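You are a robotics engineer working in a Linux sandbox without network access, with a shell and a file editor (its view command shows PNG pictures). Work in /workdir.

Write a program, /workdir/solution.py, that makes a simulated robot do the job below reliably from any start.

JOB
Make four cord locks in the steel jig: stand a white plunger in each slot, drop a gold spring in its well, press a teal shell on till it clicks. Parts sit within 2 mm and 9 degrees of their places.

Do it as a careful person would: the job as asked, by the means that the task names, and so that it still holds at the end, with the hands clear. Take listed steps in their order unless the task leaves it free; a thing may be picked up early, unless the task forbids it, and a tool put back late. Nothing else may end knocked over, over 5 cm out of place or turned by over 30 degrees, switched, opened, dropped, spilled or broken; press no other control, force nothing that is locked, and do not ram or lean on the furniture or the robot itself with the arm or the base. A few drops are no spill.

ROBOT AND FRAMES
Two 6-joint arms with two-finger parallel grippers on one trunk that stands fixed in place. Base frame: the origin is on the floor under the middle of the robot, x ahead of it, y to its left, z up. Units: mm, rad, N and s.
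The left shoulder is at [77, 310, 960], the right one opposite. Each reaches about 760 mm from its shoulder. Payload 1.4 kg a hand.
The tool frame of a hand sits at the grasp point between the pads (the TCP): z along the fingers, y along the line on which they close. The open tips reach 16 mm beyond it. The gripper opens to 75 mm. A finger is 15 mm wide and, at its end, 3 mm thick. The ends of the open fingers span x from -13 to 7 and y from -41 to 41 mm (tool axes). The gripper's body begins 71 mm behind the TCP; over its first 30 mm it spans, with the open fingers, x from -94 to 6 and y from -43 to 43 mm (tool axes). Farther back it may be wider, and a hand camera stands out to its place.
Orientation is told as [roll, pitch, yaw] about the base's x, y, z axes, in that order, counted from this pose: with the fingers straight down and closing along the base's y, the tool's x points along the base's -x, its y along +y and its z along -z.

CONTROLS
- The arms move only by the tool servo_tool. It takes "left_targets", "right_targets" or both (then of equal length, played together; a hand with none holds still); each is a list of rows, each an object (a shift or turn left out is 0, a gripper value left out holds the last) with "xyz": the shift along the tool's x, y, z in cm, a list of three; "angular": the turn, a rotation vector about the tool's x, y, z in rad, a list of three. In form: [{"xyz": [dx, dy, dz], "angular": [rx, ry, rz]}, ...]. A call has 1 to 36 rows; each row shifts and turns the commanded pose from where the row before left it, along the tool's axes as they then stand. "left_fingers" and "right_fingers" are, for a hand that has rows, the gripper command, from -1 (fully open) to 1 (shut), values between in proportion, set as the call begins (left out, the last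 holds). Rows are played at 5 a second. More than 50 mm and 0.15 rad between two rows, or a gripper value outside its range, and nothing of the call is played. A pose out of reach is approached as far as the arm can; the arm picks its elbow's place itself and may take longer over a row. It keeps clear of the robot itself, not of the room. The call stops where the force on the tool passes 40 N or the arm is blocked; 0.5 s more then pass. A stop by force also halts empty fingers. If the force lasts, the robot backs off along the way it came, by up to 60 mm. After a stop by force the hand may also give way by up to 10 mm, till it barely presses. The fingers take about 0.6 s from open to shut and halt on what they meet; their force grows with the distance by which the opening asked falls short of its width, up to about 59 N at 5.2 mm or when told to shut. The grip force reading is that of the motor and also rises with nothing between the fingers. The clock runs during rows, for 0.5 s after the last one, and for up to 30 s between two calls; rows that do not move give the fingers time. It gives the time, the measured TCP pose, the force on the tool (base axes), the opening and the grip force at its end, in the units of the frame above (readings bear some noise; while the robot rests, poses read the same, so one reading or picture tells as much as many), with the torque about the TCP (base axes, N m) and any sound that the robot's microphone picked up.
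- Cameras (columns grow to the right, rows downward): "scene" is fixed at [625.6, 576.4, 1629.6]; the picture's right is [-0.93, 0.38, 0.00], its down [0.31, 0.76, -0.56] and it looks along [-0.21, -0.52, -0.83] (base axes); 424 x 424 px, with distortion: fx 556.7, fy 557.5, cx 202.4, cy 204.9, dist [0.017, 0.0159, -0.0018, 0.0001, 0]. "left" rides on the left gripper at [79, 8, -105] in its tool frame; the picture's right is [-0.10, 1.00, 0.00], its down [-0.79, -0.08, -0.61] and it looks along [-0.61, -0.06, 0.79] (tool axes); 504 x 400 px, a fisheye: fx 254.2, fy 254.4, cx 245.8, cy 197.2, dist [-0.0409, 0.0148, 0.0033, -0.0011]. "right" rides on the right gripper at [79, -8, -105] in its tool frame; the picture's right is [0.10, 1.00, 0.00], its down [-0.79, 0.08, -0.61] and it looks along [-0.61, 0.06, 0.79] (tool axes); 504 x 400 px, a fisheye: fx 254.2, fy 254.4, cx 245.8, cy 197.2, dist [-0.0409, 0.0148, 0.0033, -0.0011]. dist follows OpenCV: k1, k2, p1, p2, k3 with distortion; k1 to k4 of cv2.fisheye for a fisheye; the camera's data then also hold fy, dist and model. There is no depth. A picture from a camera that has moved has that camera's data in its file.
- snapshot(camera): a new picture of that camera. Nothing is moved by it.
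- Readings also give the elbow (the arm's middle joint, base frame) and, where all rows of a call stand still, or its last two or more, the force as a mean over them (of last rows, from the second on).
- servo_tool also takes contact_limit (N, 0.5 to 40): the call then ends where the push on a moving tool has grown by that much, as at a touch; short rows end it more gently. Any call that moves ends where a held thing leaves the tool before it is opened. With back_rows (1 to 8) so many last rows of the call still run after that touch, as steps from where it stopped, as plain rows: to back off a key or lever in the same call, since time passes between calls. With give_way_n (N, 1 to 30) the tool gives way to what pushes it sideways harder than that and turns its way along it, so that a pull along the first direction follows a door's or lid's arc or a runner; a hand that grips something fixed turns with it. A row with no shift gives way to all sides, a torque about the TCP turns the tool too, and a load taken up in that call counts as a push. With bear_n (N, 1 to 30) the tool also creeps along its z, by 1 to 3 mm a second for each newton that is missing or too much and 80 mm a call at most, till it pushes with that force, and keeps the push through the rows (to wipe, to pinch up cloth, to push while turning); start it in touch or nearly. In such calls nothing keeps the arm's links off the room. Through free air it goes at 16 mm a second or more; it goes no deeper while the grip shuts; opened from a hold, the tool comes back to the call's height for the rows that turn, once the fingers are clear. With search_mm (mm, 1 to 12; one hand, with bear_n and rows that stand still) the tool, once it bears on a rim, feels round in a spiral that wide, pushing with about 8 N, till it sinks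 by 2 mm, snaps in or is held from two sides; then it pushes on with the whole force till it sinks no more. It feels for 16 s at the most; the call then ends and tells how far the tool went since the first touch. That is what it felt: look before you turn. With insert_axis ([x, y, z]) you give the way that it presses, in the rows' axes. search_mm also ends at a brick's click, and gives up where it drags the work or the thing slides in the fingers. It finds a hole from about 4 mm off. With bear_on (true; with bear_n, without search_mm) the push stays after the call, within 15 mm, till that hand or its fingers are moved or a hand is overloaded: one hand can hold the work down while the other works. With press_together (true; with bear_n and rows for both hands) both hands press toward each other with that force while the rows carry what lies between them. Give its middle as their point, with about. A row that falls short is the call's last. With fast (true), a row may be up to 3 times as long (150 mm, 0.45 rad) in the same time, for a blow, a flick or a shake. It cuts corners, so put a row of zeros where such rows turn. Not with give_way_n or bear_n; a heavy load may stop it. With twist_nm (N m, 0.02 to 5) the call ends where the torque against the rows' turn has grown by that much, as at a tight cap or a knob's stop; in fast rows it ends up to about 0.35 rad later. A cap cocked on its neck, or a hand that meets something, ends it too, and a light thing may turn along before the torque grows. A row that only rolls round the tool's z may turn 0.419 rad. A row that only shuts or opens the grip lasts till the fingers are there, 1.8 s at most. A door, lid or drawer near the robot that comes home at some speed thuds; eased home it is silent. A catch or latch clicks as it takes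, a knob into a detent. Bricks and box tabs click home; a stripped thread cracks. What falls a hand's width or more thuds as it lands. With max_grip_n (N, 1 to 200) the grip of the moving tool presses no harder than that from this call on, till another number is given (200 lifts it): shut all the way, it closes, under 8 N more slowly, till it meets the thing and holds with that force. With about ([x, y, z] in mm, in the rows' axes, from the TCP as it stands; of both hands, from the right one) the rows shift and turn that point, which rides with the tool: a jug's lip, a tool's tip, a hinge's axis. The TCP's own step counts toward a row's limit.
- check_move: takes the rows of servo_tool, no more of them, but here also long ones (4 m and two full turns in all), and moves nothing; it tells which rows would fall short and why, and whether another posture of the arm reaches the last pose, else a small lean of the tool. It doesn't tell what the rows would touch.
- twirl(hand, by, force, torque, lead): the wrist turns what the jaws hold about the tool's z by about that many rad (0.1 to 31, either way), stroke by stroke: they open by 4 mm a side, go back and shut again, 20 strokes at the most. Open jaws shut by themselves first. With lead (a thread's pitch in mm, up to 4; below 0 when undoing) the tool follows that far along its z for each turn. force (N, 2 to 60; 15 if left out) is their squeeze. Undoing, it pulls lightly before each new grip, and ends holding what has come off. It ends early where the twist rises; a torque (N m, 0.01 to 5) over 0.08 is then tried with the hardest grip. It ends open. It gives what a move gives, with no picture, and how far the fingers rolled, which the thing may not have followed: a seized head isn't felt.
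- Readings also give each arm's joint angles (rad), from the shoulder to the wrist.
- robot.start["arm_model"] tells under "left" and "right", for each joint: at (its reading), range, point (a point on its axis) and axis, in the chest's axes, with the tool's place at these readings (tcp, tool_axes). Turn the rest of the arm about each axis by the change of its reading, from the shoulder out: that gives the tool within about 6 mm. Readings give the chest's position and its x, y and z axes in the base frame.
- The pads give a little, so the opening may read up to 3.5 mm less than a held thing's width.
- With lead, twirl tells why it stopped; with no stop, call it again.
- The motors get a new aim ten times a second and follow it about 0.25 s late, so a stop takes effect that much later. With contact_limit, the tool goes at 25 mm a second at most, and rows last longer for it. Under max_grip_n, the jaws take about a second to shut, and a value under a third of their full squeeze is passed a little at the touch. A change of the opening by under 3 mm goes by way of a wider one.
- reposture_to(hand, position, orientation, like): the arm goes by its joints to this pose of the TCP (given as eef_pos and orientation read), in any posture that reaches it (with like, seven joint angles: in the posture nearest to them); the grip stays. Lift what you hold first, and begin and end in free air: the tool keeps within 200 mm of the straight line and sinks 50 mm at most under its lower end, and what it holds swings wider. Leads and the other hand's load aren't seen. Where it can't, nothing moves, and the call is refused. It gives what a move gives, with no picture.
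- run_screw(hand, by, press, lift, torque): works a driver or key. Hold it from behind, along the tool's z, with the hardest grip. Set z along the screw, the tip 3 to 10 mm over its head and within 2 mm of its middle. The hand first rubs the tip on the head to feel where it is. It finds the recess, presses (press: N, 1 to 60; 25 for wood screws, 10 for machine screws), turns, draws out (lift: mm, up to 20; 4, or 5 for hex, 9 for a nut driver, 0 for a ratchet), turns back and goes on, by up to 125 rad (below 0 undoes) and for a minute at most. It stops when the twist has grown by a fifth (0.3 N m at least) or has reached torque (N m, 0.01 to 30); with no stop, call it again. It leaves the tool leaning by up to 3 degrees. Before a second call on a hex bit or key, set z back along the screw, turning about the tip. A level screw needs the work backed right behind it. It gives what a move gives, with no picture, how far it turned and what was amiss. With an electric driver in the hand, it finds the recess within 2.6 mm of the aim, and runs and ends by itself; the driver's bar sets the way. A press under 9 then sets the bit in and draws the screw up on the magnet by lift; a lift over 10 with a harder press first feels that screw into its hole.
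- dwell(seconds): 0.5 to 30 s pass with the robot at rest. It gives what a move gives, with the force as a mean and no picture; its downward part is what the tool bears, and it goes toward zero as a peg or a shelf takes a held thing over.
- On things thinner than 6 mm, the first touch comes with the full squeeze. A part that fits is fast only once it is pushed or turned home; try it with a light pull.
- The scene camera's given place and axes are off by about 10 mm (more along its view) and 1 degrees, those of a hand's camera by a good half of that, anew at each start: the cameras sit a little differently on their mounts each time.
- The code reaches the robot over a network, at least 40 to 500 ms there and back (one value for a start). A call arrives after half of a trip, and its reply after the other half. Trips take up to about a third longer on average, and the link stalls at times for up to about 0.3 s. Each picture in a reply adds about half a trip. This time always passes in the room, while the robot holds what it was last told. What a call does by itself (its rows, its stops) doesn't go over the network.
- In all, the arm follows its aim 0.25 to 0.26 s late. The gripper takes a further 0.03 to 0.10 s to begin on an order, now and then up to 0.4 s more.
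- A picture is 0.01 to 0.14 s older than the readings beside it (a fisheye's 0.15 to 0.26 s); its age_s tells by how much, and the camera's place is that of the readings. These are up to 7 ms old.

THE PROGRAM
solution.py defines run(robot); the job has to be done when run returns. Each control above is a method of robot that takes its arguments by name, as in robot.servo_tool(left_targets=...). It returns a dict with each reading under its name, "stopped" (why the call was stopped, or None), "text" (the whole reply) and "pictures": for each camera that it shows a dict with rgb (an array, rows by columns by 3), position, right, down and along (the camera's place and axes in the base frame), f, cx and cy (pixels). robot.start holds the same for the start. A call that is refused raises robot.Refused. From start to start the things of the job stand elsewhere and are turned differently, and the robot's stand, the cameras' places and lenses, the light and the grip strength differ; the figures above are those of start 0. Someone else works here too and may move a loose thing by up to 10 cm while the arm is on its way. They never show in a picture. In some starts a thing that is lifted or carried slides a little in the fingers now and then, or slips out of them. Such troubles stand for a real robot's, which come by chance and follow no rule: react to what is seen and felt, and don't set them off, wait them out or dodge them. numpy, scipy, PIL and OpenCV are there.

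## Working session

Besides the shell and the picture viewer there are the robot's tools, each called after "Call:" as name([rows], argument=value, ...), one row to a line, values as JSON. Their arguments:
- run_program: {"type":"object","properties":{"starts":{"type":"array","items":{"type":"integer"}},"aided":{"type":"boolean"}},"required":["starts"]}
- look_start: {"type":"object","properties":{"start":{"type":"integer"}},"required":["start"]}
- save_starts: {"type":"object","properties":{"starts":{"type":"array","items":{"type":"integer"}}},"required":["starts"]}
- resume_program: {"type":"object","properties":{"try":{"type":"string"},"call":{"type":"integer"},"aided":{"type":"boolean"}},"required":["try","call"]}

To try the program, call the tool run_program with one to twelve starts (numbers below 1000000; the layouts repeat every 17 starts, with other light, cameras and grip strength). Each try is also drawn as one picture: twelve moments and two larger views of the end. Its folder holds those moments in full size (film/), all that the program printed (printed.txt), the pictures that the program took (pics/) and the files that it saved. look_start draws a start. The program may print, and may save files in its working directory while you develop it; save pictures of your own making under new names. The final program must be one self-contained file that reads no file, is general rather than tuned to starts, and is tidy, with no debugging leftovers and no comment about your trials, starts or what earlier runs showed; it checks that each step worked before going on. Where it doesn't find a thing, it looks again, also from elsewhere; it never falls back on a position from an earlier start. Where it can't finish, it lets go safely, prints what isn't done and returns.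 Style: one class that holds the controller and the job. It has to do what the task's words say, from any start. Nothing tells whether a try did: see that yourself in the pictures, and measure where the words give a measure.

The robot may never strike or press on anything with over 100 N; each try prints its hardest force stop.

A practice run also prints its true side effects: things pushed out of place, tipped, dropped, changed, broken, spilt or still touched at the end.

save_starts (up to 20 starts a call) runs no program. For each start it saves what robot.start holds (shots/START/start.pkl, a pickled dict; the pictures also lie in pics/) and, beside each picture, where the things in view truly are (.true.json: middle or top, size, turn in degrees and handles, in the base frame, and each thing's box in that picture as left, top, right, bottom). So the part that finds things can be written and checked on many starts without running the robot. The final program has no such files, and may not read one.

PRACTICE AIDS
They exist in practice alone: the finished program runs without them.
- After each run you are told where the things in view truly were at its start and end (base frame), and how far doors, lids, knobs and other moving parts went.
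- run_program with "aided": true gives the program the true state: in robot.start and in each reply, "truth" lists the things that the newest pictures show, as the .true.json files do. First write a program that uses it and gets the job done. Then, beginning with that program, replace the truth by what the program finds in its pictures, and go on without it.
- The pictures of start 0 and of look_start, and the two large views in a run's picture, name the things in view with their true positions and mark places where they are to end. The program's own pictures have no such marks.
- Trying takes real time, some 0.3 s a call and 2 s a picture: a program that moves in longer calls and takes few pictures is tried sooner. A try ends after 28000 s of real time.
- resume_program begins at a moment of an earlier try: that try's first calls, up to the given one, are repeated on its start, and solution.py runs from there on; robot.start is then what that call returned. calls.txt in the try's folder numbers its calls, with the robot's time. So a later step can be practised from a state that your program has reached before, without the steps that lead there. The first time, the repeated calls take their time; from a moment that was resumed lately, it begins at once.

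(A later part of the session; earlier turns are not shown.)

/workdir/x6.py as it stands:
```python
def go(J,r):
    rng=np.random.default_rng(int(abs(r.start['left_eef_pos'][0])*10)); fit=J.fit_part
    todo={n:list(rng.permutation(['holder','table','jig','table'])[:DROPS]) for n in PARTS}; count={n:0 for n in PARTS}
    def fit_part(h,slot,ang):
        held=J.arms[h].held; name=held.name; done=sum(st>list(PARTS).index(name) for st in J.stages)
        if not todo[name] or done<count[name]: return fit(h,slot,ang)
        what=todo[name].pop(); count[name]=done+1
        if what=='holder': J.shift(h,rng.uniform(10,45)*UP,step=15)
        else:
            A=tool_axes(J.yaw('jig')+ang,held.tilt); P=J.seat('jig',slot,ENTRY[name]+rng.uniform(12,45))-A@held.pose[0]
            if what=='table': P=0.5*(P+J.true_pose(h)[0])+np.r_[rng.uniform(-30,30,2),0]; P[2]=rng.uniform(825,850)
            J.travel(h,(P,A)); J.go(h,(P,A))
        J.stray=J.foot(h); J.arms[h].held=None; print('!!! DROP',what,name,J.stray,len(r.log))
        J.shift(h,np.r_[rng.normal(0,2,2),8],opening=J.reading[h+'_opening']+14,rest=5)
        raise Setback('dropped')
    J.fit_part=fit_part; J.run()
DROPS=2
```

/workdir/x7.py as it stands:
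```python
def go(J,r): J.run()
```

```bash
cd /workdir; ls; ls src; cat build.sh mk.sh; wc -l src/* job.py dev.py x6.py x7.py; ls runs | tail
```

```text
build.sh
dev.py
drops.py
e1.py
e2.py
ed.py
errs.py
ev.py
ev2.py
job.py
kin.py
lay.py
lay2.py
lay3.py
match.pkl
mk.sh
mont.py
o1.py
o2.py
o3.py
o_a.txt
o_b.txt
off.py
pics
reach.py
runs
shots
solution.py
src
src_bak1
start0
t1.py
t10.py
t11.py
t12.py
t13.py
t14.py
t15.py
t16.py
t17.py
t18.py
t19.py
t2.py
t20.py
t21.py
t22.py
t23.py
t24.py
t25.py
t26.py
t27.py
t28.py
t29.py
t3.py
t30.py
t31.py
t4.py
t5.py
t6.py
t7.py
t8.py
t9.py
v1.py
v2.py
v3.py
v4.py
vis.py
x1.py
x2.py
x3.py
x4.py
x5.py
x6.py
x7.py
xbase.py
xcommon.py
a_head.py
b_core.py
c_vision.py
d_filter.py
e_search.py
e_z_loose.py
f_motion.py
g_plan.py
h_steps.py
cd /workdir; cat src/[a-y]_*.py > job.py
cd /workdir; sh build.sh; cat job.py dev.py $1 > solution.py; python3 -c "import ast;ast.parse(open('solution.py').read())"; python3 -m pyflakes job.py 2>/dev/null
   226 src/a_head.py
   117 src/b_core.py
   125 src/c_vision.py
   106 src/d_filter.py
   110 src/e_search.py
   211 src/e_z_loose.py
   116 src/f_motion.py
   125 src/g_plan.py
   366 src/h_steps.py
  1502 job.py
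    88 dev.py
    17 x6.py
     1 x7.py
  3110 total
011_start32
012_start35
012_start36
012_start38
012_start41
012_start42
012_start46
013_start11
014_start8
016_start18
```

```bash
cd /workdir; cat src/a_head* src/b_core* src/c_vision*
```

```text
"""Assemble four cord locks in the steel jig, guided by the hand cameras.

Lengths are in mm and angles in rad. A pose is a pair (position, 3x3 axes). "Read" poses are what
the motors report; "true" poses are the filter's estimate of where the hand really is.
"""
from contextlib import suppress
from functools import cache, partial
from itertools import permutations, product
from types import SimpleNamespace

import cv2
import numpy as np
from scipy import ndimage
from scipy.spatial import Delaunay
from scipy.spatial.transform import Rotation

HANDS = ("left", "right")
SIDE = {"left": 1.0, "right": -1.0}
JOINTS = [0, 1, 3, 4, 5, 6]
UP = np.array([0.0, 0.0, 1.0])
BOX = np.array([[-0.5, -0.5, 0.0], [0.5, 0.5, 1.0]])  # corners of a unit box that stands on the origin
FINGERS_DOWN = np.diag([-1.0, 1.0, -1.0])
MAX_OPENING = 75.0
TIP = 16.0  # how far the fingertips reach beyond the TCP
GRIP = np.array([1.0, 0.0, 13.0])  # the point between the fingertips by which a part is held
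TRAVEL = 128.0  # height of the TCP over the table between fixtures
TILT = SimpleNamespace(least=-0.58, easy=0.17, most=0.93)  # beyond these ends the gripper meets the table
TILTS = (TILT.least, -0.35, -0.15, 0.0, TILT.easy, 0.26, 0.35, 0.44, 0.53, 0.61, 0.68, 0.76, 0.84)  # tilting lengthens the reach
TRUNK = 180.0  # the gripper stays this far ahead of the robot's middle
ELBOW = SimpleNamespace(least=0.55, travel=0.8, good=1.05)  # a nearly straight arm is unsteady
TABLE_GUESS = 740.0  # only the starting value of the filter

# Length, width, height, and the places of the slots or pockets.
POCKETS = [(x, y) for x in (-30.0, 30.0) for y in (-24.0, 24.0)]
FIXTURES = {
    "jig": (188.0, 44.0, 20.6, [(x, 0.0) for x in (-69.0, -23.0, 23.0, 69.0)]),
    "plunger": (110.0, 84.0, 18.0, POCKETS),
    "spring": (140.0, 30.0, 18.0, [(x, 0.0) for x in (-54.0, -18.0, 18.0, 54.0)]),
    "shell": (110.0, 84.0, 18.0, POCKETS),
}

# Length, width and height of a part, and the depth of its pocket.
PARTS = {"plunger": (26.0, 6.0, 19.0, 6.0), "spring": (4.0, 4.0, 16.0, 6.0), "shell": (35.0, 11.0, 24.0, 7.0)}
SEATED = {"plunger": -5.5, "spring": 2.4, "shell": 0.2}  # height of a fitted part's foot over the jig's top
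ENTRY = {"plunger": 0.0, "spring": 13.5, "shell": 18.4}  # the same height where it begins to go on
RELEASE = {"plunger": -5.5, "spring": 10.0, "shell": 0.2}  # and where it is let go
GRIP_HEIGHT = {"plunger": 14.0, "spring": 13.5, "shell": 18.0}  # where a part is held, over its foot
# By how much the fingers open wider than a part and are set off its middle: as a rule, then where space is tight.
LEEWAYS = ((11.0, 0.0), (11.0, 4.5), (11.0, -4.5), (4.0, 0.0), (4.0, 4.5), (4.0, -4.5))
REGRIP = 1.5  # the cost of setting a part down and gripping it anew
PECKS = ((0, 0), (0, 0), (0, 0.9), (0, -0.9), (1.5, 0), (-1.5, 0), (0, 1.8), (0, -1.8))  # aims along and across a slot

# How square a part's outline is, the radius of its rim, and its dark openings: for each the way that
# it faces, its middle, and two steps from there to the lighter material around it.
SHAPES = {
    "plunger": (4.5, 0.7, [((0, y, 0), (x, 3 * y, 3.4), (4.6, 0, 0), (0, 0, 4.6)) for x in (-7.3, 7.3) for y in (-1, 1)]
                + [((0, 0, 1), (0, 0, 9.0), (4.5, 0, 0), (7, 0, 0))]),
    "spring": (6.0, 0.5, []),
    "shell": (2.6, 4.0, [((0, y, 0), (x, 5 * y, 0), (5.2, 0, 0), (0, 0, 5.2)) for x in (-7.3, 7.3) for y in (-1, 1)]
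              + [((0, 0, -1), (x, 0, -11), (0, 4.8, 0), (4, 4.8, 0)) for x in (-6, 0, 6)]),
}
EDGE_TRUST = {"plunger": 0.9, "spring": 0.15, "shell": 0.4}  # how much a loose part's outline counts beside its colour
LIKENESS = {"plunger": 1.2, "spring": 0.3, "shell": 0.8}  # the score from which pictures show a part
SEEN = {"plunger": 0.9, "spring": 0.3, "shell": 0.5}  # the same for one picture of a part in its slot
PATIENCE = 12  # steps that are spent on one part

FLIPS = np.outer([0, np.pi], np.eye(6)[5])  # a trial pose as it is, and with head and foot exchanged
CHART = 900  # the charts of the table reach this far ahead and to either side
CLUTTER = 80.0  # the greatest height that is allowed for other things on the table

# Places (x, y, z) and headings from which the left hand looks over the table; the right one mirrors them.
LOOKOUTS = ((300, 280, 900, 0.2), (400, 200, 880, 0.0), (330, 60, 880, -0.5), (260, 60, 900, 0.3))
MORE_LOOKOUTS = ((470, 200, 900, -0.5), (480, 290, 900, 0.0), (470, 80, 900, 0.3), (400, 340, 900, -0.8),
                 (350, 180, 900, 0.8), (280, 180, 900, -0.8), (420, 0, 900, -0.9), (450, 160, 950, 0.0))
SLOT = (28.5, 8.5)  # mouth of a slot in the jig
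SIGHT = 480.0  # farthest distance at which a fixture is measured

# A fixture's top edges, foot edges and slot edges: their weights, and by how many pixels blur and
# glare may shift them outward, all alike and side by side.
EDGE_WEIGHT = (1.0, 0.1, 0.5)
EDGE_BIAS = ((0.4, 0.15), (0.5, 0.5), (0.5, 0.4))

# Filter state: for each arm its camera mount, joint offsets, sag and a local remainder;
# then x, y and yaw of each fixture, and the table's height.
ARM_SPREAD = np.r_[[2.0] * 3, [0.008] * 3, [0.03] * 6, [0.01] * 4, [0.8] * 3, [0.004] * 3]
ARM_STATE = {"left": np.arange(0, 22), "right": np.arange(22, 44)}
FIXTURE_STATE = {name: np.arange(44 + 3 * i, 47 + 3 * i) for i, name in enumerate(FIXTURES)}
TABLE_STATE = 56


def turn(vector):
    """Rotation matrix of a rotation vector."""
    return cv2.Rodrigues(np.asarray(vector, float))[0]


def turn_of(matrix):
    """Rotation vector of a rotation matrix."""
    return Rotation.from_matrix(matrix).as_rotvec()


def tool_axes(heading, tilt=0.0):
    """Fingers down, the camera looking toward heading, the tips swung that way by tilt."""
    return turn(heading * UP) @ turn([0.0, -tilt, 0.0]) @ FINGERS_DOWN


def grip_pose(point, heading, tilt):
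    """The tool's pose that has its gripping point here."""
    axes = tool_axes(heading, tilt)
    return point - axes @ GRIP, axes


def raised(pose, height):
    return pose[0] + height * UP, pose[1]


def unit(vectors):
    return vectors / (np.linalg.norm(vectors, axis=-1, keepdims=True) + 1e-12)


def compose(frame, pose):
    """A pose that is told in a frame, in that frame's own surroundings."""
    return frame[0] + frame[1] @ pose[0], frame[1] @ pose[1]


def relative(pose, frame):
    """A pose told in another pose's frame."""
    return frame[1].T @ (pose[0] - frame[0]), frame[1].T @ pose[1]


def distance(pose, other):
    """How far apart two poses are, with a turn counted at a lever of 200 mm."""
    return np.linalg.norm(pose[0] - other[0]) + 200 * np.linalg.norm(turn_of(pose[1] @ other[1].T))


def outline(length, width, step=4.0):
    """Points on a level rectangle about the origin, with their tangents and outward normals."""
    points, tangents, normals = [], [], []
    for axis, half, offset in ((0, length / 2, width / 2), (1, width / 2, length / 2)):
        for sign in (-1.0, 1.0):
            tangent, normal = np.eye(3)[axis], sign * np.eye(3)[1 - axis]
            for along in np.linspace(2 - half, half - 2, max(2, int(2 * half / step))):
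                points.append(along * tangent + offset * normal)
                tangents.append(tangent)
                normals.append(normal)
    return np.array(points), np.array(tangents), np.array(normals)


@cache
def part_shape(name, count=20):
    """A part as a flat ring with tangents, widened by a ball and by a thickness, and the points of its openings."""
    (length, width, height, _), (squareness, rounding, openings) = PARTS[name], SHAPES[name]
    angles = np.linspace(0, 2 * np.pi, 2000)
    curve = np.c_[np.cos(angles), 0 * angles, np.sin(angles)]
    curve = np.sign(curve) * np.abs(curve) ** (2 / squareness) * (np.array([length, width, height]) / 2 - rounding)
    way = np.cumsum(np.linalg.norm(np.diff(curve, axis=0), axis=1))
    index = np.searchsorted(way, (np.arange(count) + 0.5) * way[-1] / count)
    marks = [(facing, middle, *np.add(middle, steps), *np.subtract(middle, steps)) for facing, middle, *steps in openings]
    return (curve[index], unit(curve[index + 1] - curve[index]), rounding, np.array([0, width / 2 - rounding, 0]),
            np.reshape(marks, (-1, 6, 3)))


def extent(name, direction):
    """How far a part reaches from its middle in a direction that is told in its own axes."""
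    ring, _, rounding, flat, _ = part_shape(name)
    return (ring @ direction).max() + abs(flat @ direction) + rounding


def heading_of(vector):
    return np.arctan2(vector[1], vector[0])


def trial_pose(trial):
    """The pose of a trial, which holds a part's middle, then its yaw, lean and spin."""
    return trial[:3], Rotation.from_euler("ZXY", trial[3:]).as_matrix()


def finger_thickness(z):
    """Thickness of a finger's front face at the tool's z."""
    return np.interp(z, [-55.0, -13.0, TIP], [24.4, 6.5, 1.3])


def finger_back(z):
    """The tool's x of a finger's sloping back at the tool's z; its front is at 7."""
    return np.interp(z, [-71.0, TIP], [-94.0, -6.0])


@cache
def gripper_shape(opening):
    """Points on the fingers, the gripper's body and its camera, with a margin that grows outward."""
    fingers = [(x, sign * (opening / 2 + y), z) for z in np.r_[TIP:-14:-3, -20:-72:-10]
               for x in np.linspace(finger_back(z), 7, 7) for y in (0, finger_thickness(z) + 0.7) for sign in (-1, 1)]
    body = product(np.linspace(-98, 8, 8), np.linspace(-46, 46, 11), (-51, -71, -105))
    camera = [(x, y, z) for x, z in ((30, -105), (50, -105), (66, -92), (79, -92), (90, -105), (92, -118))
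              for y in np.linspace(-24, 24, 7)]
    return np.array([*fingers, *body, *camera]) * [1.04, 1.04, 1.0]


def sample(image, pixels):
    """Bilinear samples of an image at an array of (column, row) pairs."""
    flat = np.asarray(pixels, np.float32).reshape(-1, pixels.shape[-2], 2)
    values = cv2.remap(image, flat[..., 0], flat[..., 1], cv2.INTER_LINEAR, borderMode=cv2.BORDER_REPLICATE)
    return values.reshape(pixels.shape[:-1] + image.shape[2:])


def edge_field(image, blur):
    """Doubled direction of the colour edges as two channels; weak edges count less."""
    smooth = cv2.GaussianBlur(image, (0, 0), blur)
    gx, gy = (cv2.Sobel(smooth, cv2.CV_32F, dx, 1 - dx) / 8 for dx in (1, 0))
    xx, yy, xy = (gx * gx).sum(-1), (gy * gy).sum(-1), (gx * gy).sum(-1)
    return np.stack([xx - yy, 2 * xy], -1) / (xx + yy + 30.0)[..., None]


def part_colour(name, colours, plate):
    """Which of these colours may be the named part's, seen against a plate of that colour."""
    red, green, blue = np.moveaxis(colours * (plate.mean() + 20) / (plate + 20), -1, 0)
    if name == "shell":
        return (green > 1.3 * red + 10) & (blue > red + 8) & (green > 0.8 * blue)
    if name == "spring":
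        return (green > 1.25 * blue + 8) & (red > 0.9 * green) & (green > 0.68 * red)
    return (np.minimum(red, blue) > plate.mean() + 20) & (blue > 0.7 * red)


class Setback(Exception):
    """A step that did not work out."""


class CordLockJob:
    def __init__(self, robot):
        self.robot = robot
        self.reading = robot.start
        self.arms = {hand: self.build_arm(hand) for hand in HANDS}
        self.state = np.zeros(TABLE_STATE + 1)
        self.state[TABLE_STATE] = TABLE_GUESS
        self.spread = np.diag(np.r_[ARM_SPREAD, ARM_SPREAD, np.ones(12), 6.0] ** 2)
        self.found, self.overviews = set(), []
        self.clutter = self.relief = None
        self.stages = [0] * 4
        self.stock = {name: [0, 1, 2, 3] for name in PARTS}
        self.stray = None  # about where a part is that is in no pocket, slot or hand
        self.setbacks, self.random = 0, np.random.default_rng(0)

    # ---------------------------------------------------------------- kinematics

    def build_arm(self, hand):
        start = self.robot.start
        model, chest = start["arm_model"][hand], np.array(start["chest position"])
        arm = SimpleNamespace(
            at=np.array(model["at"])[JOINTS], limits=np.array(model["range"])[JOINTS],
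            points=np.array(model["point"])[JOINTS] + chest, axes=unit(np.array(model["axis"])[JOINTS]),
            tool=(np.array(model["tcp"]) + chest, Rotation.from_matrix(np.array(model["tool_axes"]).T).as_matrix()))
        (tcp, axes), joint_axes, arm.upright = self.chain(arm, np.array([0, 0, 1, 1, 1, 0]) * np.pi / 2)
        arm.limits[2, 0] = ELBOW.least
        arm.signs = np.sign([joint_axes[0, 2], joint_axes[4, 0], joint_axes[5, 2]])
        arm.wrist = axes.T @ (np.r_[arm.upright[5, :2], arm.upright[4, 2]] - tcp)
        arm.held = arm.last_view = None
        arm.command = position, axes = self.read_pose(hand)
        picture = start["pictures"][hand]
        camera_axes = Rotation.from_matrix(np.array([picture[key] for key in ("right", "down", "along")]).T)
        arm.mount = axes.T @ (picture["position"] - position), axes.T @ camera_axes.as_matrix()
        return arm

    @staticmethod
    def chain(arm, angles):
        """The tool's pose at these joint angles, with each joint's axis and a point on it."""
        axes, shift, joint_axes, points = np.eye(3), np.zeros(3), [], []
        for axis, point, change in zip(arm.axes, arm.points, angles - arm.at):
            joint_axes.append(axes @ axis)
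            points.append(axes @ point + shift)
            step = turn(axis * change)
            shift, axes = shift + axes @ (point - step @ point), axes @ step
        return (axes @ arm.tool[0] + shift, axes @ arm.tool[1]), np.array(joint_axes), np.array(points)

    def solve(self, hand, pose):
        """Joint angles for a pose, and the margin (rad) to the nearest limit; below 0 if out of reach."""
        arm = self.arms[hand]
        base, shoulder, elbow, wrist, knuckle = arm.upright[:5]
        centre = pose[0] + pose[1] @ arm.wrist - base
        azimuth = np.arctan2(centre[1], centre[0])
        pitch, roll, spin = Rotation.from_matrix(turn(-azimuth * UP) @ pose[1] @ FINGERS_DOWN).as_euler("YXZ")
        drop, forearm = wrist[2] - knuckle[2], wrist - elbow
        out = np.hypot(*centre[:2]) - (shoulder[0] - base[0]) + drop * np.sin(pitch)
        up = centre[2] + base[2] - shoulder[2] + drop * np.cos(pitch)
        upper, lower = elbow[2] - shoulder[2], np.linalg.norm(forearm)
        cosine = (out ** 2 + up ** 2 - upper ** 2 - lower ** 2) / (2 * upper * lower)
        bend = np.arccos(np.clip(cosine, -1, 1))
        lean = np.arctan2(out, up) - np.arctan2(lower * np.sin(bend), upper + lower * np.cos(bend))
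        fold = bend + np.arctan2(forearm[2], forearm[0])
        angles = np.array([azimuth * arm.signs[0], lean, fold, np.pi + pitch - lean - fold,
                           np.pi / 2 + roll * arm.signs[1], spin * arm.signs[2]])
        return angles, np.min(np.r_[angles - arm.limits[:, 0], arm.limits[:, 1] - angles]) - 0.03 - max(0.0, cosine - 1)

    def read_pose(self, hand):
        axes = Rotation.from_euler("xyz", self.reading[hand + "_orientation"]).as_matrix() @ FINGERS_DOWN
        return np.array(self.reading[hand + "_eef_pos"], float), axes

    def posture(self, hand, read):
        """Joint angles of a read pose, and the weight's leverage on the four joints that sag."""
        angles = self.solve(hand, read)[0]
        (tcp, axes), joint_axes, points = self.chain(self.arms[hand], angles)
        weights = ((points[2], 1.5, 2), (points[3], 1.0, 3), (tcp + axes @ [-44.0, 0.0, -120.0], 1.0, 6))
        levers = [sum(mass * (centre - points[j]) for centre, mass, link in weights if link > j) for j in range(1, 5)]
        return angles, (np.cross(levers, -UP) * joint_axes[1:5]).sum(1) / 100

    def tool_at(self, hand, posture, state):
        """True pose of the tool in a posture, for one value of the filter's state."""
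        errors = state[ARM_STATE[hand]]
        angles = posture[0] + errors[6:12] + np.r_[0, errors[12:16] * posture[1], 0]
        position, axes = compose(self.chain(self.arms[hand], angles)[0], (errors[:3], turn(errors[3:6])))
        return position + errors[16:19], turn(errors[19:22]) @ axes

    def camera_at(self, hand, posture, state):
        return compose(self.tool_at(hand, posture, state), self.arms[hand].mount)

    def true_pose(self, hand, read=None):
        return self.tool_at(hand, self.posture(hand, read or self.read_pose(hand)), self.state)

    def read_for(self, hand, true):
        """What the motors will read when the tool truly has this pose."""
        read = true
        for _ in range(4):
            position, axes = self.true_pose(hand, read)
            model_position, model_axes = self.chain(self.arms[hand], self.solve(hand, read)[0])[0]
            read = model_position + true[0] - position, true[1] @ axes.T @ model_axes
        return read

    # ---------------------------------------------------------------- fixtures

    def fixture_pose(self, name, state=None):
        """Middle of a fixture's top face, and its axes."""
        state = self.state if state is None else state
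        x, y, yaw = state[FIXTURE_STATE[name]]
        return np.array([x, y, state[TABLE_STATE] + FIXTURES[name][2]]), turn(yaw * UP)

    def seat(self, name, index, height=0.0):
        """The point this high over the mouth of a slot or pocket."""
        centre, axes = self.fixture_pose(name)
        return centre + axes @ np.r_[FIXTURES[name][3][index], height]

    def loosen(self, name, shift, angle):
        """Allow for a fixture having been nudged."""
        index = FIXTURE_STATE[name]
        self.spread[index, index] += np.array([shift, shift, angle]) ** 2

    # ---------------------------------------------------------------- pictures

    def make_view(self, hand, picture):
        read = self.read_pose(hand)
        view = SimpleNamespace(
            hand=hand, image=np.asarray(picture["rgb"], np.float32), read=read, posture=self.posture(hand, read),
            opening=self.reading[hand + "_opening"], focal=np.array([picture["f"], picture["fy"]]),
            centre=np.array([picture["cx"], picture["cy"]]), dist=np.array(picture["dist"]), seen={})
        self.mask_gripper(view)
        return view

    @staticmethod
    def project(view, camera, points):
        """Fisheye pixels of points, for a camera pose in the same frame."""
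        local = (points - camera[0]) @ camera[1]
        radius = np.hypot(local[..., 0], local[..., 1]) + 1e-9
        angle = np.arctan2(radius, local[..., 2])
        angle = angle * np.polyval(np.r_[view.dist[::-1], 1.0], angle ** 2)
        return local[..., :2] * (angle / radius)[..., None] * view.focal + view.centre

    @staticmethod
    def rays(view, camera, pixels):
        plane = (np.asarray(pixels, float) - view.centre) / view.focal
        radius = np.linalg.norm(plane, axis=-1, keepdims=True) + 1e-9
        angle = radius
        for _ in range(6):
            angle = radius / np.polyval(np.r_[view.dist[::-1], 1.0], angle ** 2)
        return np.concatenate([plane / radius * np.sin(angle), np.cos(angle)], -1) @ camera[1].T

    def fill_hull(self, mask, view, camera, points, value=0, margin=0):
        hull = cv2.convexHull(np.round(self.project(view, camera, np.array(points)) * 8).astype(np.int32))
        cv2.fillConvexPoly(mask, hull, value, shift=3)
        if margin:
            cv2.polylines(mask, [hull], True, value, 2 * margin + 1, shift=3)

    def mask_gripper(self, view):
        """Mark the pixels that show the room, not the gripper or the lens's rim."""
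        view.free = np.zeros(view.image.shape[:2], np.uint8)
        cv2.circle(view.free, tuple(int(c) for c in view.centre), 262, 1, -1)
        view.free[[0, 1, -2, -1]] = view.free[:, [0, 1, -2, -1]] = 0
        camera = self.arms[view.hand].mount
        for sign in (-1, 1):
            for levels in ((TIP, -13.0), (-13.0, -55.0)):
                corners = [(x, sign * (view.opening / 2 + y), z) for z in levels for x in (7.0, finger_back(z))
                           for y in (0.0, finger_thickness(z))]
                self.fill_hull(view.free, view, camera, corners, margin=3)
        wide = max(50.0, view.opening / 2 + 26)
        body = [(x, y, z) for x in (8.0, -90.0) for y in np.linspace(-wide, wide, 7) for z in (-54.0, -150.0)]
        self.fill_hull(view.free, view, camera, body, margin=3)
        if held := self.arms[view.hand].held:
            corners = np.mgrid[-0.5:1, -0.5:1, 0:2].reshape(3, -1).T * PARTS[held.name][:3]
            self.fill_hull(view.free, view, camera, held.pose[0] + corners @ held.pose[1].T, margin=3)

    @staticmethod
    def is_free(mask, pixels):
        columns, rows = np.moveaxis(np.round(pixels).astype(int), -1, 0)
        return mask[np.clip(rows, 0, mask.shape[0] - 1), np.clip(columns, 0, mask.shape[1] - 1)] > 0

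    def find_edges(self, view, camera, edges, reach):
        """For each edge point, the strongest colour step within reach pixels across the edge."""
        points, tangents, normals = edges
        pixels = self.project(view, camera, points)
        along = unit(self.project(view, camera, points + 0.1 * tangents) - pixels)
        across = along[:, ::-1] * [1, -1]
        across *= np.sign(((self.project(view, camera, points + 0.1 * normals) - pixels) * across).sum(1))[:, None]
        offsets = np.arange(-reach - 2, reach + 2.01, 0.25)
        line = pixels[:, None] + offsets[:, None] * across[:, None]
        profile = np.mean([sample(view.image, line + a * along[:, None]) for a in (-1.5, -0.5, 0.5, 1.5)], 0)
        slope = 4 * np.linalg.norm(ndimage.gaussian_filter1d(profile, 2.4, axis=1, order=1, mode="nearest"), axis=2)
        peaks = (slope >= np.roll(slope, 1, 1)) & (slope > np.roll(slope, -1, 1)) & (np.abs(offsets) <= reach)
        best = np.argmax(peaks * np.sqrt(slope) * np.exp(-0.5 * (offsets / reach) ** 2), 1)
        rows, index = np.arange(len(best)), np.clip(best, 1, len(offsets) - 2)
        before, peak, after = (slope[rows, index + k] for k in (-1, 0, 1))
        offset = offsets[index] + 0.125 * (before - after) / np.minimum(before - 2 * peak + after, -1e-6)
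        return pixels + np.where(best > 0, offset, 0)[:, None] * across, across, np.where(best > 0, peak, 0.0)

    def calibrate_fingers(self, views):
        """Place a hand's camera relative to its fingertips, from pictures at different openings."""
        arm = self.arms[views[0].hand]
        levels = np.r_[np.arange(12.0, -11, -2), np.arange(-17.0, -48, -4)]
        models = []
        for view in views:
            points, tangents, normals = [], [], []
            for sign in (-1, 1):
                for z in levels:
                    points.append((7.0, sign * (view.opening / 2 + finger_thickness(z)), z))
                    tangents.append((0.0, sign * (finger_thickness(z + 1) - finger_thickness(z)), 1.0))
                    normals.append((0.0, sign, 0.0))
                points += [(5.5, sign * (view.opening / 2 + 0.9), TIP)] * 3
                tangents += [(0.0, 1.0, 0.0)] * 3
                normals += [(1.0, 0.0, 1.0)] * 3
            models.append([np.array(part, float) for part in (points, tangents, normals)])

        def mount(change):
            return turn(change[3:]) @ (arm.mount[0] + change[:3]), turn(change[3:]) @ arm.mount[1]

        steps = np.arange(-15.0, 15.1, 1.0)
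        shifts = np.stack(np.meshgrid(steps, steps, steps[::2]), -1).reshape(-1, 3) @ arm.mount[1].T
        score = -np.linalg.norm(shifts, axis=1) * 0.002
        for view, (points, tangents, _) in zip(views, models):
            along = self.project(view, arm.mount, points + tangents) - self.project(view, arm.mount, points)
            angle = 2 * np.arctan2(along[:, 0], -along[:, 1])
            field = sample(edge_field(view.image, 1.0), self.project(view, arm.mount, points - shifts[:, None]))
            score = score + (field[..., 0] * np.cos(angle) + field[..., 1] * np.sin(angle)).mean(1) / len(views)
        change, prior = np.r_[shifts[np.argmax(score)], 0, 0, 0], np.diag(1 / np.repeat([8.0, 0.008], 3) ** 2)
        for reach in (4, 3, 2, 2):
            marks = [self.find_edges(view, mount(change), model, reach) for view, model in zip(views, models)]
            strength = np.concatenate([np.minimum(mark[2] / 15, 1) ** 2 for mark in marks])

            def misses(value):
                return np.concatenate([((self.project(view, mount(value), model[0]) - mark[0]) * mark[1]).sum(1)
                                       for view, model, mark in zip(views, models, marks)])

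            for _ in range(3):
                miss = misses(change)
                slopes = np.stack([(misses(change + h) - miss) / h.sum() for h in np.diag([.01] * 3 + [1e-4] * 3)], 1)
                weighted = slopes.T * strength / (1 + (miss / (reach / 4)) ** 2) ** 2 / 0.5 ** 2
                change = change - np.linalg.solve(weighted @ slopes + prior, weighted @ miss + prior @ change)
        if np.mean((np.abs(misses(change)) < 0.8) & (strength > 0.1)) < 0.55:
            return False
        arm.mount = mount(change)
        for view in views:
            self.mask_gripper(view)
        return True
```

```bash
cd /workdir; cat src/d_filter* src/e_search* 
```

```text
    # ---------------------------------------------------------------- filter

    def drift(self, view):
        """Forget the part of the arm's error that holds only near the last look."""
        arm, index = self.arms[view.hand], ARM_STATE[view.hand][16:]
        way = distance(view.read, arm.last_view.read) if arm.last_view else np.inf
        keep = 0.9 * np.exp(-way / 80)
        load = max(1.0, abs(self.push(view.hand)) / 4)
        self.state[index] *= keep
        self.spread[index] *= keep
        self.spread[:, index] *= keep
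        self.spread[index, index] += (load ** 2 - keep ** 2) * ARM_SPREAD[16:] ** 2
        view.followed = arm.last_view.matched or arm.last_view.followed if way < 110 else set()
        arm.last_view = view

    def camera_on(self, view, name, state):
        """The camera's pose in a fixture's frame."""
        return relative(self.camera_at(view.hand, view.posture, state), self.fixture_pose(name, state))

    def standing(self, name):
        """The parts that stand in a fixture: their kinds, and their lower and upper corners in its frame."""
        if name == "jig":
            items = [(kind, slot, SEATED[kind]) for slot in range(4) for kind in list(PARTS)[:self.stages[slot]]]
        else:
            items = [(name, pocket, -PARTS[name][3]) for pocket in self.stock[name]]
        return [(kind, np.r_[FIXTURES[name][3][index], foot] + BOX * np.add(PARTS[kind][:3], [3, 3, 0]))
                for kind, index, foot in items]

    def visible_edges(self, view, name, camera):
        """The points on a fixture's edges that the camera can see; the outer ones stand against the table."""
        length, width, height, seats = FIXTURES[name]
        points, tangents, normals = outline(length, width)
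        face = view.focal[0] * height * ((camera[0] - points) * normals).sum(1) / ((camera[0] - points) ** 2).sum(1)
        thin = (face > 0.3) & (face < 5) & (name != "jig")
        top, foot = ~thin, thin | (face >= 5)
        parts = [(points[top], tangents[top], normals[top]), (points[foot] - height * UP, tangents[foot], normals[foot])]
        if name == "jig":
            points, tangents, normals = outline(*SLOT, step=2.0)
            for rim in (points + np.r_[seat, 0] for seat in seats):
                near = (unit(camera[0] - rim) * normals).sum(1) > 0.3
                parts.append((rim[near], tangents[near], normals[near]))
        edges = [np.concatenate([part[k] for part in parts]) for k in range(3)]
        kind = np.concatenate([np.full(len(part[0]), min(k, 2)) for k, part in enumerate(parts)])
        outer = kind == 1
        outer[:top.sum()] = face[top] < 5
        sides = np.c_[edges[2][:, :2] > 0, edges[2][:, :2] < 0]
        biases = np.hstack([np.c_[kind == k, sides * (kind == k)[:, None]] * np.repeat(EDGE_BIAS[k], [1, 4]) for k in range(3)])
        sight = camera[0] - edges[0]
        away = np.linalg.norm(sight, axis=1)
        shown = self.is_free(view.free, self.project(view, camera, edges[0])) & (away < SIGHT)
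        for _, corners in self.standing(name):
            enter, leave = np.sort((corners[:, None] - edges[0]) / (sight + 1e-9), 0)
            shown &= np.maximum(enter.max(1), 0) > leave.min(1)
        return SimpleNamespace(model=[part[shown] for part in edges], kind=kind[shown], outer=outer[shown],
                               nearness=np.minimum(1, 200 / away[shown]) ** 2, biases=biases[shown])

    def fit(self, view, name, guess=None):
        """How well a fixture's edges match a picture, and the filter's state and spread that follow from them."""
        index = np.r_[ARM_STATE[view.hand], FIXTURE_STATE[name], TABLE_STATE]
        state = self.state.copy()
        if guess is not None:
            state[index[-4:]] = guess

        def twist(value):
            position, axes = relative(self.camera_on(view, name, value), base)
            return np.r_[position, turn_of(axes)]

        def misses(value):
            camera = base[0] + base[1] @ value[:3], base[1] @ turn(value[3:6])
            return ((self.project(view, camera, edges.model[0]) - marks) * across).sum(1) + biases @ value[6:]

        for reach in (7, 5, 3, 2, 3):
            base = self.camera_on(view, name, state)
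            edges = self.visible_edges(view, name, base)
            weight, biases = np.array(EDGE_WEIGHT)[edges.kind] * edges.nearness, edges.biases
            if len(weight) < (16 if name in view.followed else 30):
                return 0.0, None
            marks, across, strength = self.find_edges(view, base, edges.model, reach)
            value = np.zeros(6 + biases.shape[1])
            one, lift = np.eye(len(value)), np.zeros((len(value), len(state)))
            lift[:6, index] = np.stack([twist(state + 1e-4 * h) for h in np.eye(len(state))[index]], 1) / 1e-4
            expected, spread = lift @ (self.state - state), lift @ self.spread @ lift.T
            spread[6:, 6:] = one[6:, 6:]
            for scale in (reach / 2, reach / 4, reach / 6):
                miss = misses(value)
                slopes = np.c_[np.stack([misses(value + h) - miss for h in 1e-4 * one[:6]], 1) / 1e-4, biases]
                weighted = slopes.T * weight * np.minimum(strength / 8, 1) ** 2 / (1 + (miss / scale) ** 2) ** 2 / 0.6 ** 2
                information = weighted @ slopes
                pull = np.linalg.solve(one + information @ spread, weighted @ (slopes @ (value - expected) - miss))
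                value = expected + spread @ pull
            state = self.state + self.spread @ lift.T @ pull
        hits = (np.abs(misses(value)) < np.where(edges.kind == 1, 2.6, 1.5)) & (strength > np.where(edges.outer, 5.0, 2.5))
        counts = edges.nearness * [np.where(edges.outer, 1.0, np.where(hits, 0.7, 0.2)), np.where(edges.kind == 1, 0.3, 1.0)]
        ends, credit = edges.model[2][:, 0] != 0, 2.0 * (name in view.followed)
        match = np.min([((counts * hits) @ side + credit) / (counts @ side + credit + 0.3) for side in (ends, ~ends)], 0).max()
        surprise = np.sqrt(pull @ spread @ pull)
        view.seen.setdefault(name, []).append((match, surprise)); view.raw = edges, misses(value), strength, surprise
        gain = self.spread @ lift.T
        after = self.spread - gain @ np.linalg.solve(one + information @ spread, information) @ gain.T
        return match - 0.1 * max(0.0, surprise - 4), (state, (after + after.T) / 2)

    def accept(self, fit, needed):
        if fit[0] >= needed:
            self.state, self.spread = fit[1]
        return fit[0] >= needed

    # ---------------------------------------------------------------- finding the fixtures

    def search(self, view, name, anywhere):
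        """Likely values of a fixture's x, y, yaw and the table's height, the best first."""
        length, width, height, seats = FIXTURES[name]
        eye = (camera := self.camera_at(view.hand, view.posture, self.state))[0]
        level, known = self.state[TABLE_STATE] + height, self.state[FIXTURE_STATE[name]]
        middle, span, cell = (eye[:2], SIGHT, 2.0) if anywhere else (known[:2], 150.0, 1.0)
        steps = np.arange(-span, span + 1, cell)
        ground = np.stack(np.broadcast_arrays(middle[0] + steps, middle[1] + steps[:, None], level), -1)
        pixels = self.project(view, camera, ground)
        shown = self.is_free(view.free, pixels) & (np.linalg.norm(ground - eye, axis=-1) < SIGHT)
        flat = sample(view.image, pixels)
        field = edge_field(flat, 0.8) * shown[..., None]
        busy = cv2.blur(np.linalg.norm(field, axis=-1), (int(10 / cell),) * 2)
        plain = (np.ptp(flat, axis=-1) < 0.4 * flat.max(-1) + 8) & shown
        sides, ends = outline(length, width, step=length / 12), outline(length, width, step=width / 8)
        points, normals = (np.vstack([sides[k][sides[2][:, 0] == 0], ends[k][ends[2][:, 0] != 0]]) for k in (0, 2))
        marks = np.vstack([points[:, :2], seats, 0.5 * np.add(seats[:-1], seats[1:])]) @ [1, 1j]
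        facing, count = (normals[:, :2] @ [1, 1j]) ** 2, len(points)

        def scores(trials, blur):
            layers = np.dstack([cv2.GaussianBlur(field, (0, 0), blur / cell) * (1 + blur / 3), busy, shown])
            spin = np.exp(1j * trials[:, 2:3])
            spots = (trials[:, :1] + 1j * trials[:, 1:2] + marks * spin * trials[:, 3:] + span * (1 + 1j)) / cell
            values = sample(layers.astype(np.float32), np.stack([spots.real, spots.imag], -1))
            edge = ((values[:, :count, 0] - 1j * values[:, :count, 1]) * facing * spin ** 2).real
            texture = values[:, count:count + 4, 2].mean(1) - values[:, count + 4:, 2].mean(1)
            return np.minimum(edge, 0.8).sum(1) / (values[:, :count, 3].sum(1) + 0.2 * count) + 0.4 * texture

        random, guesses = np.random.default_rng(0), []
        if anywhere:
            inside = (cv2.blur(np.float32(plain), (13, 13)) > 0.6) & (cv2.blur(busy, (25, 25)) > 0.1)
            centres = (ground[..., :2] - middle)[::2, ::2][inside[::2, ::2]]
            batches = [np.c_[centres, np.tile([yaw, 1.0], (len(centres), 1))] for yaw in np.arange(0, np.pi, 0.07)]
        else:
            batches = [random.normal([0, 0, known[2], 1], [10, 10, 0.05, 0.025], (4000, 4))]
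        if not len(batches[0]):
            return []
        trials, score = np.vstack(batches), np.concatenate([scores(batch, 3.0) for batch in batches])
        for _ in range(4 if anywhere else 1):
            best = trials[np.argmax(score)]
            score[np.linalg.norm(trials[:, :2] - best[:2], axis=1) < 25] = -1
            for blur in (2.5, 1.8, 1.2, 0.8):
                nearby = random.normal(best, blur * np.array([1, 1, 0.012, 0.012]), (600, 4))
                value = scores(nearby, blur)
                best = nearby[np.argsort(value)[-5:]].mean(0)
            centre = eye + (np.r_[middle + best[:2], level] - eye) / best[3]
            guesses.append((value.max(), np.r_[centre[:2], best[2], centre[2] - height]))
        return [guess for value, guess in sorted(guesses, key=lambda item: -item[0]) if value > (0.6 if anywhere else 0.4)]

    def stocked(self, view, name, index, state):
        """Whether a holder's pocket shows its part; None where the pocket is not in view."""
        length, width, height, depth = PARTS[name]
        seat, camera = np.r_[FIXTURES[name][3][index], 0.0], self.camera_on(view, name, state)
        body = np.mgrid[-0.35:0.36:0.1, -0.3:0.31:0.3, 0.5:1.01:0.25].reshape(3, -1).T * [length, width, height - depth]
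        pixels = self.project(view, camera, seat + body)
        if not self.is_free(view.free, pixels).all():
            return None
        plate = sample(view.image, self.project(view, camera, seat + outline(length + 12, width + 16)[0]))
        return np.mean(part_colour(name, sample(view.image, pixels), np.median(plate, 0))) > 0.15

    def discover(self, view, name):
        """Look for a fixture all over a picture."""
        index = FIXTURE_STATE[name]
        for guess in self.search(view, name, anywhere=True):
            before = self.state.copy(), self.spread.copy()
            state = self.state.copy()
            state[np.r_[index, TABLE_STATE]] = guess
            if name != "jig":
                stock = [self.stocked(view, name, pocket, state) for pocket in self.stock[name]]
                if stock.count(True) < 0.6 * len(stock):
                    continue
            self.spread[index] = self.spread[:, index] = 0
            self.state[index] = guess[:3]
            if name in self.found:
                self.state[index[2]] += np.pi * np.round((before[0][index[2]] - guess[2]) / np.pi)
            self.loosen(name, 40.0, 0.3)
            if self.accept(self.fit(view, name, np.r_[self.state[index], guess[3]]), 0.7):
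                self.found.add(name)
                return True
            self.state, self.spread = before
        return False

    def track(self, view, name, first):
        """Measure a known fixture where it is expected; the first in a picture is also sought close by."""
        fits = [self.fit(view, name)]
        if first and fits[0][0] < 0.85:
            fits += [self.fit(view, name, guess) for guess in self.search(view, name, anywhere=False)]
        return self.accept(max(fits, key=lambda fit: fit[0]), 0.6 if first else 0.8)

    def measure(self, view, target=None):
        """Measure the known fixtures in a picture, the target first, and seek the others."""
        self.drift(view)
        shown = {name: self.visible_edges(view, name, self.camera_on(view, name, self.state)).nearness.sum()
                 for name in self.found}
        view.matched = set()
        for name in sorted(shown, key=lambda name: (name != target, -shown[name])):
            if shown[name] > (4 if name == target else 16) and self.track(view, name, not view.matched):
                view.matched.add(name)
        view.matched |= {name for name in FIXTURES if name not in self.found and self.discover(view, name)}
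        view.state = self.state.copy()
        return view

    def snap(self, hand):
        return self.make_view(hand, self.robot.snapshot(camera=hand)["pictures"][hand])

    def look(self, hand, target=None):
        return self.measure(self.snap(hand), target)
```

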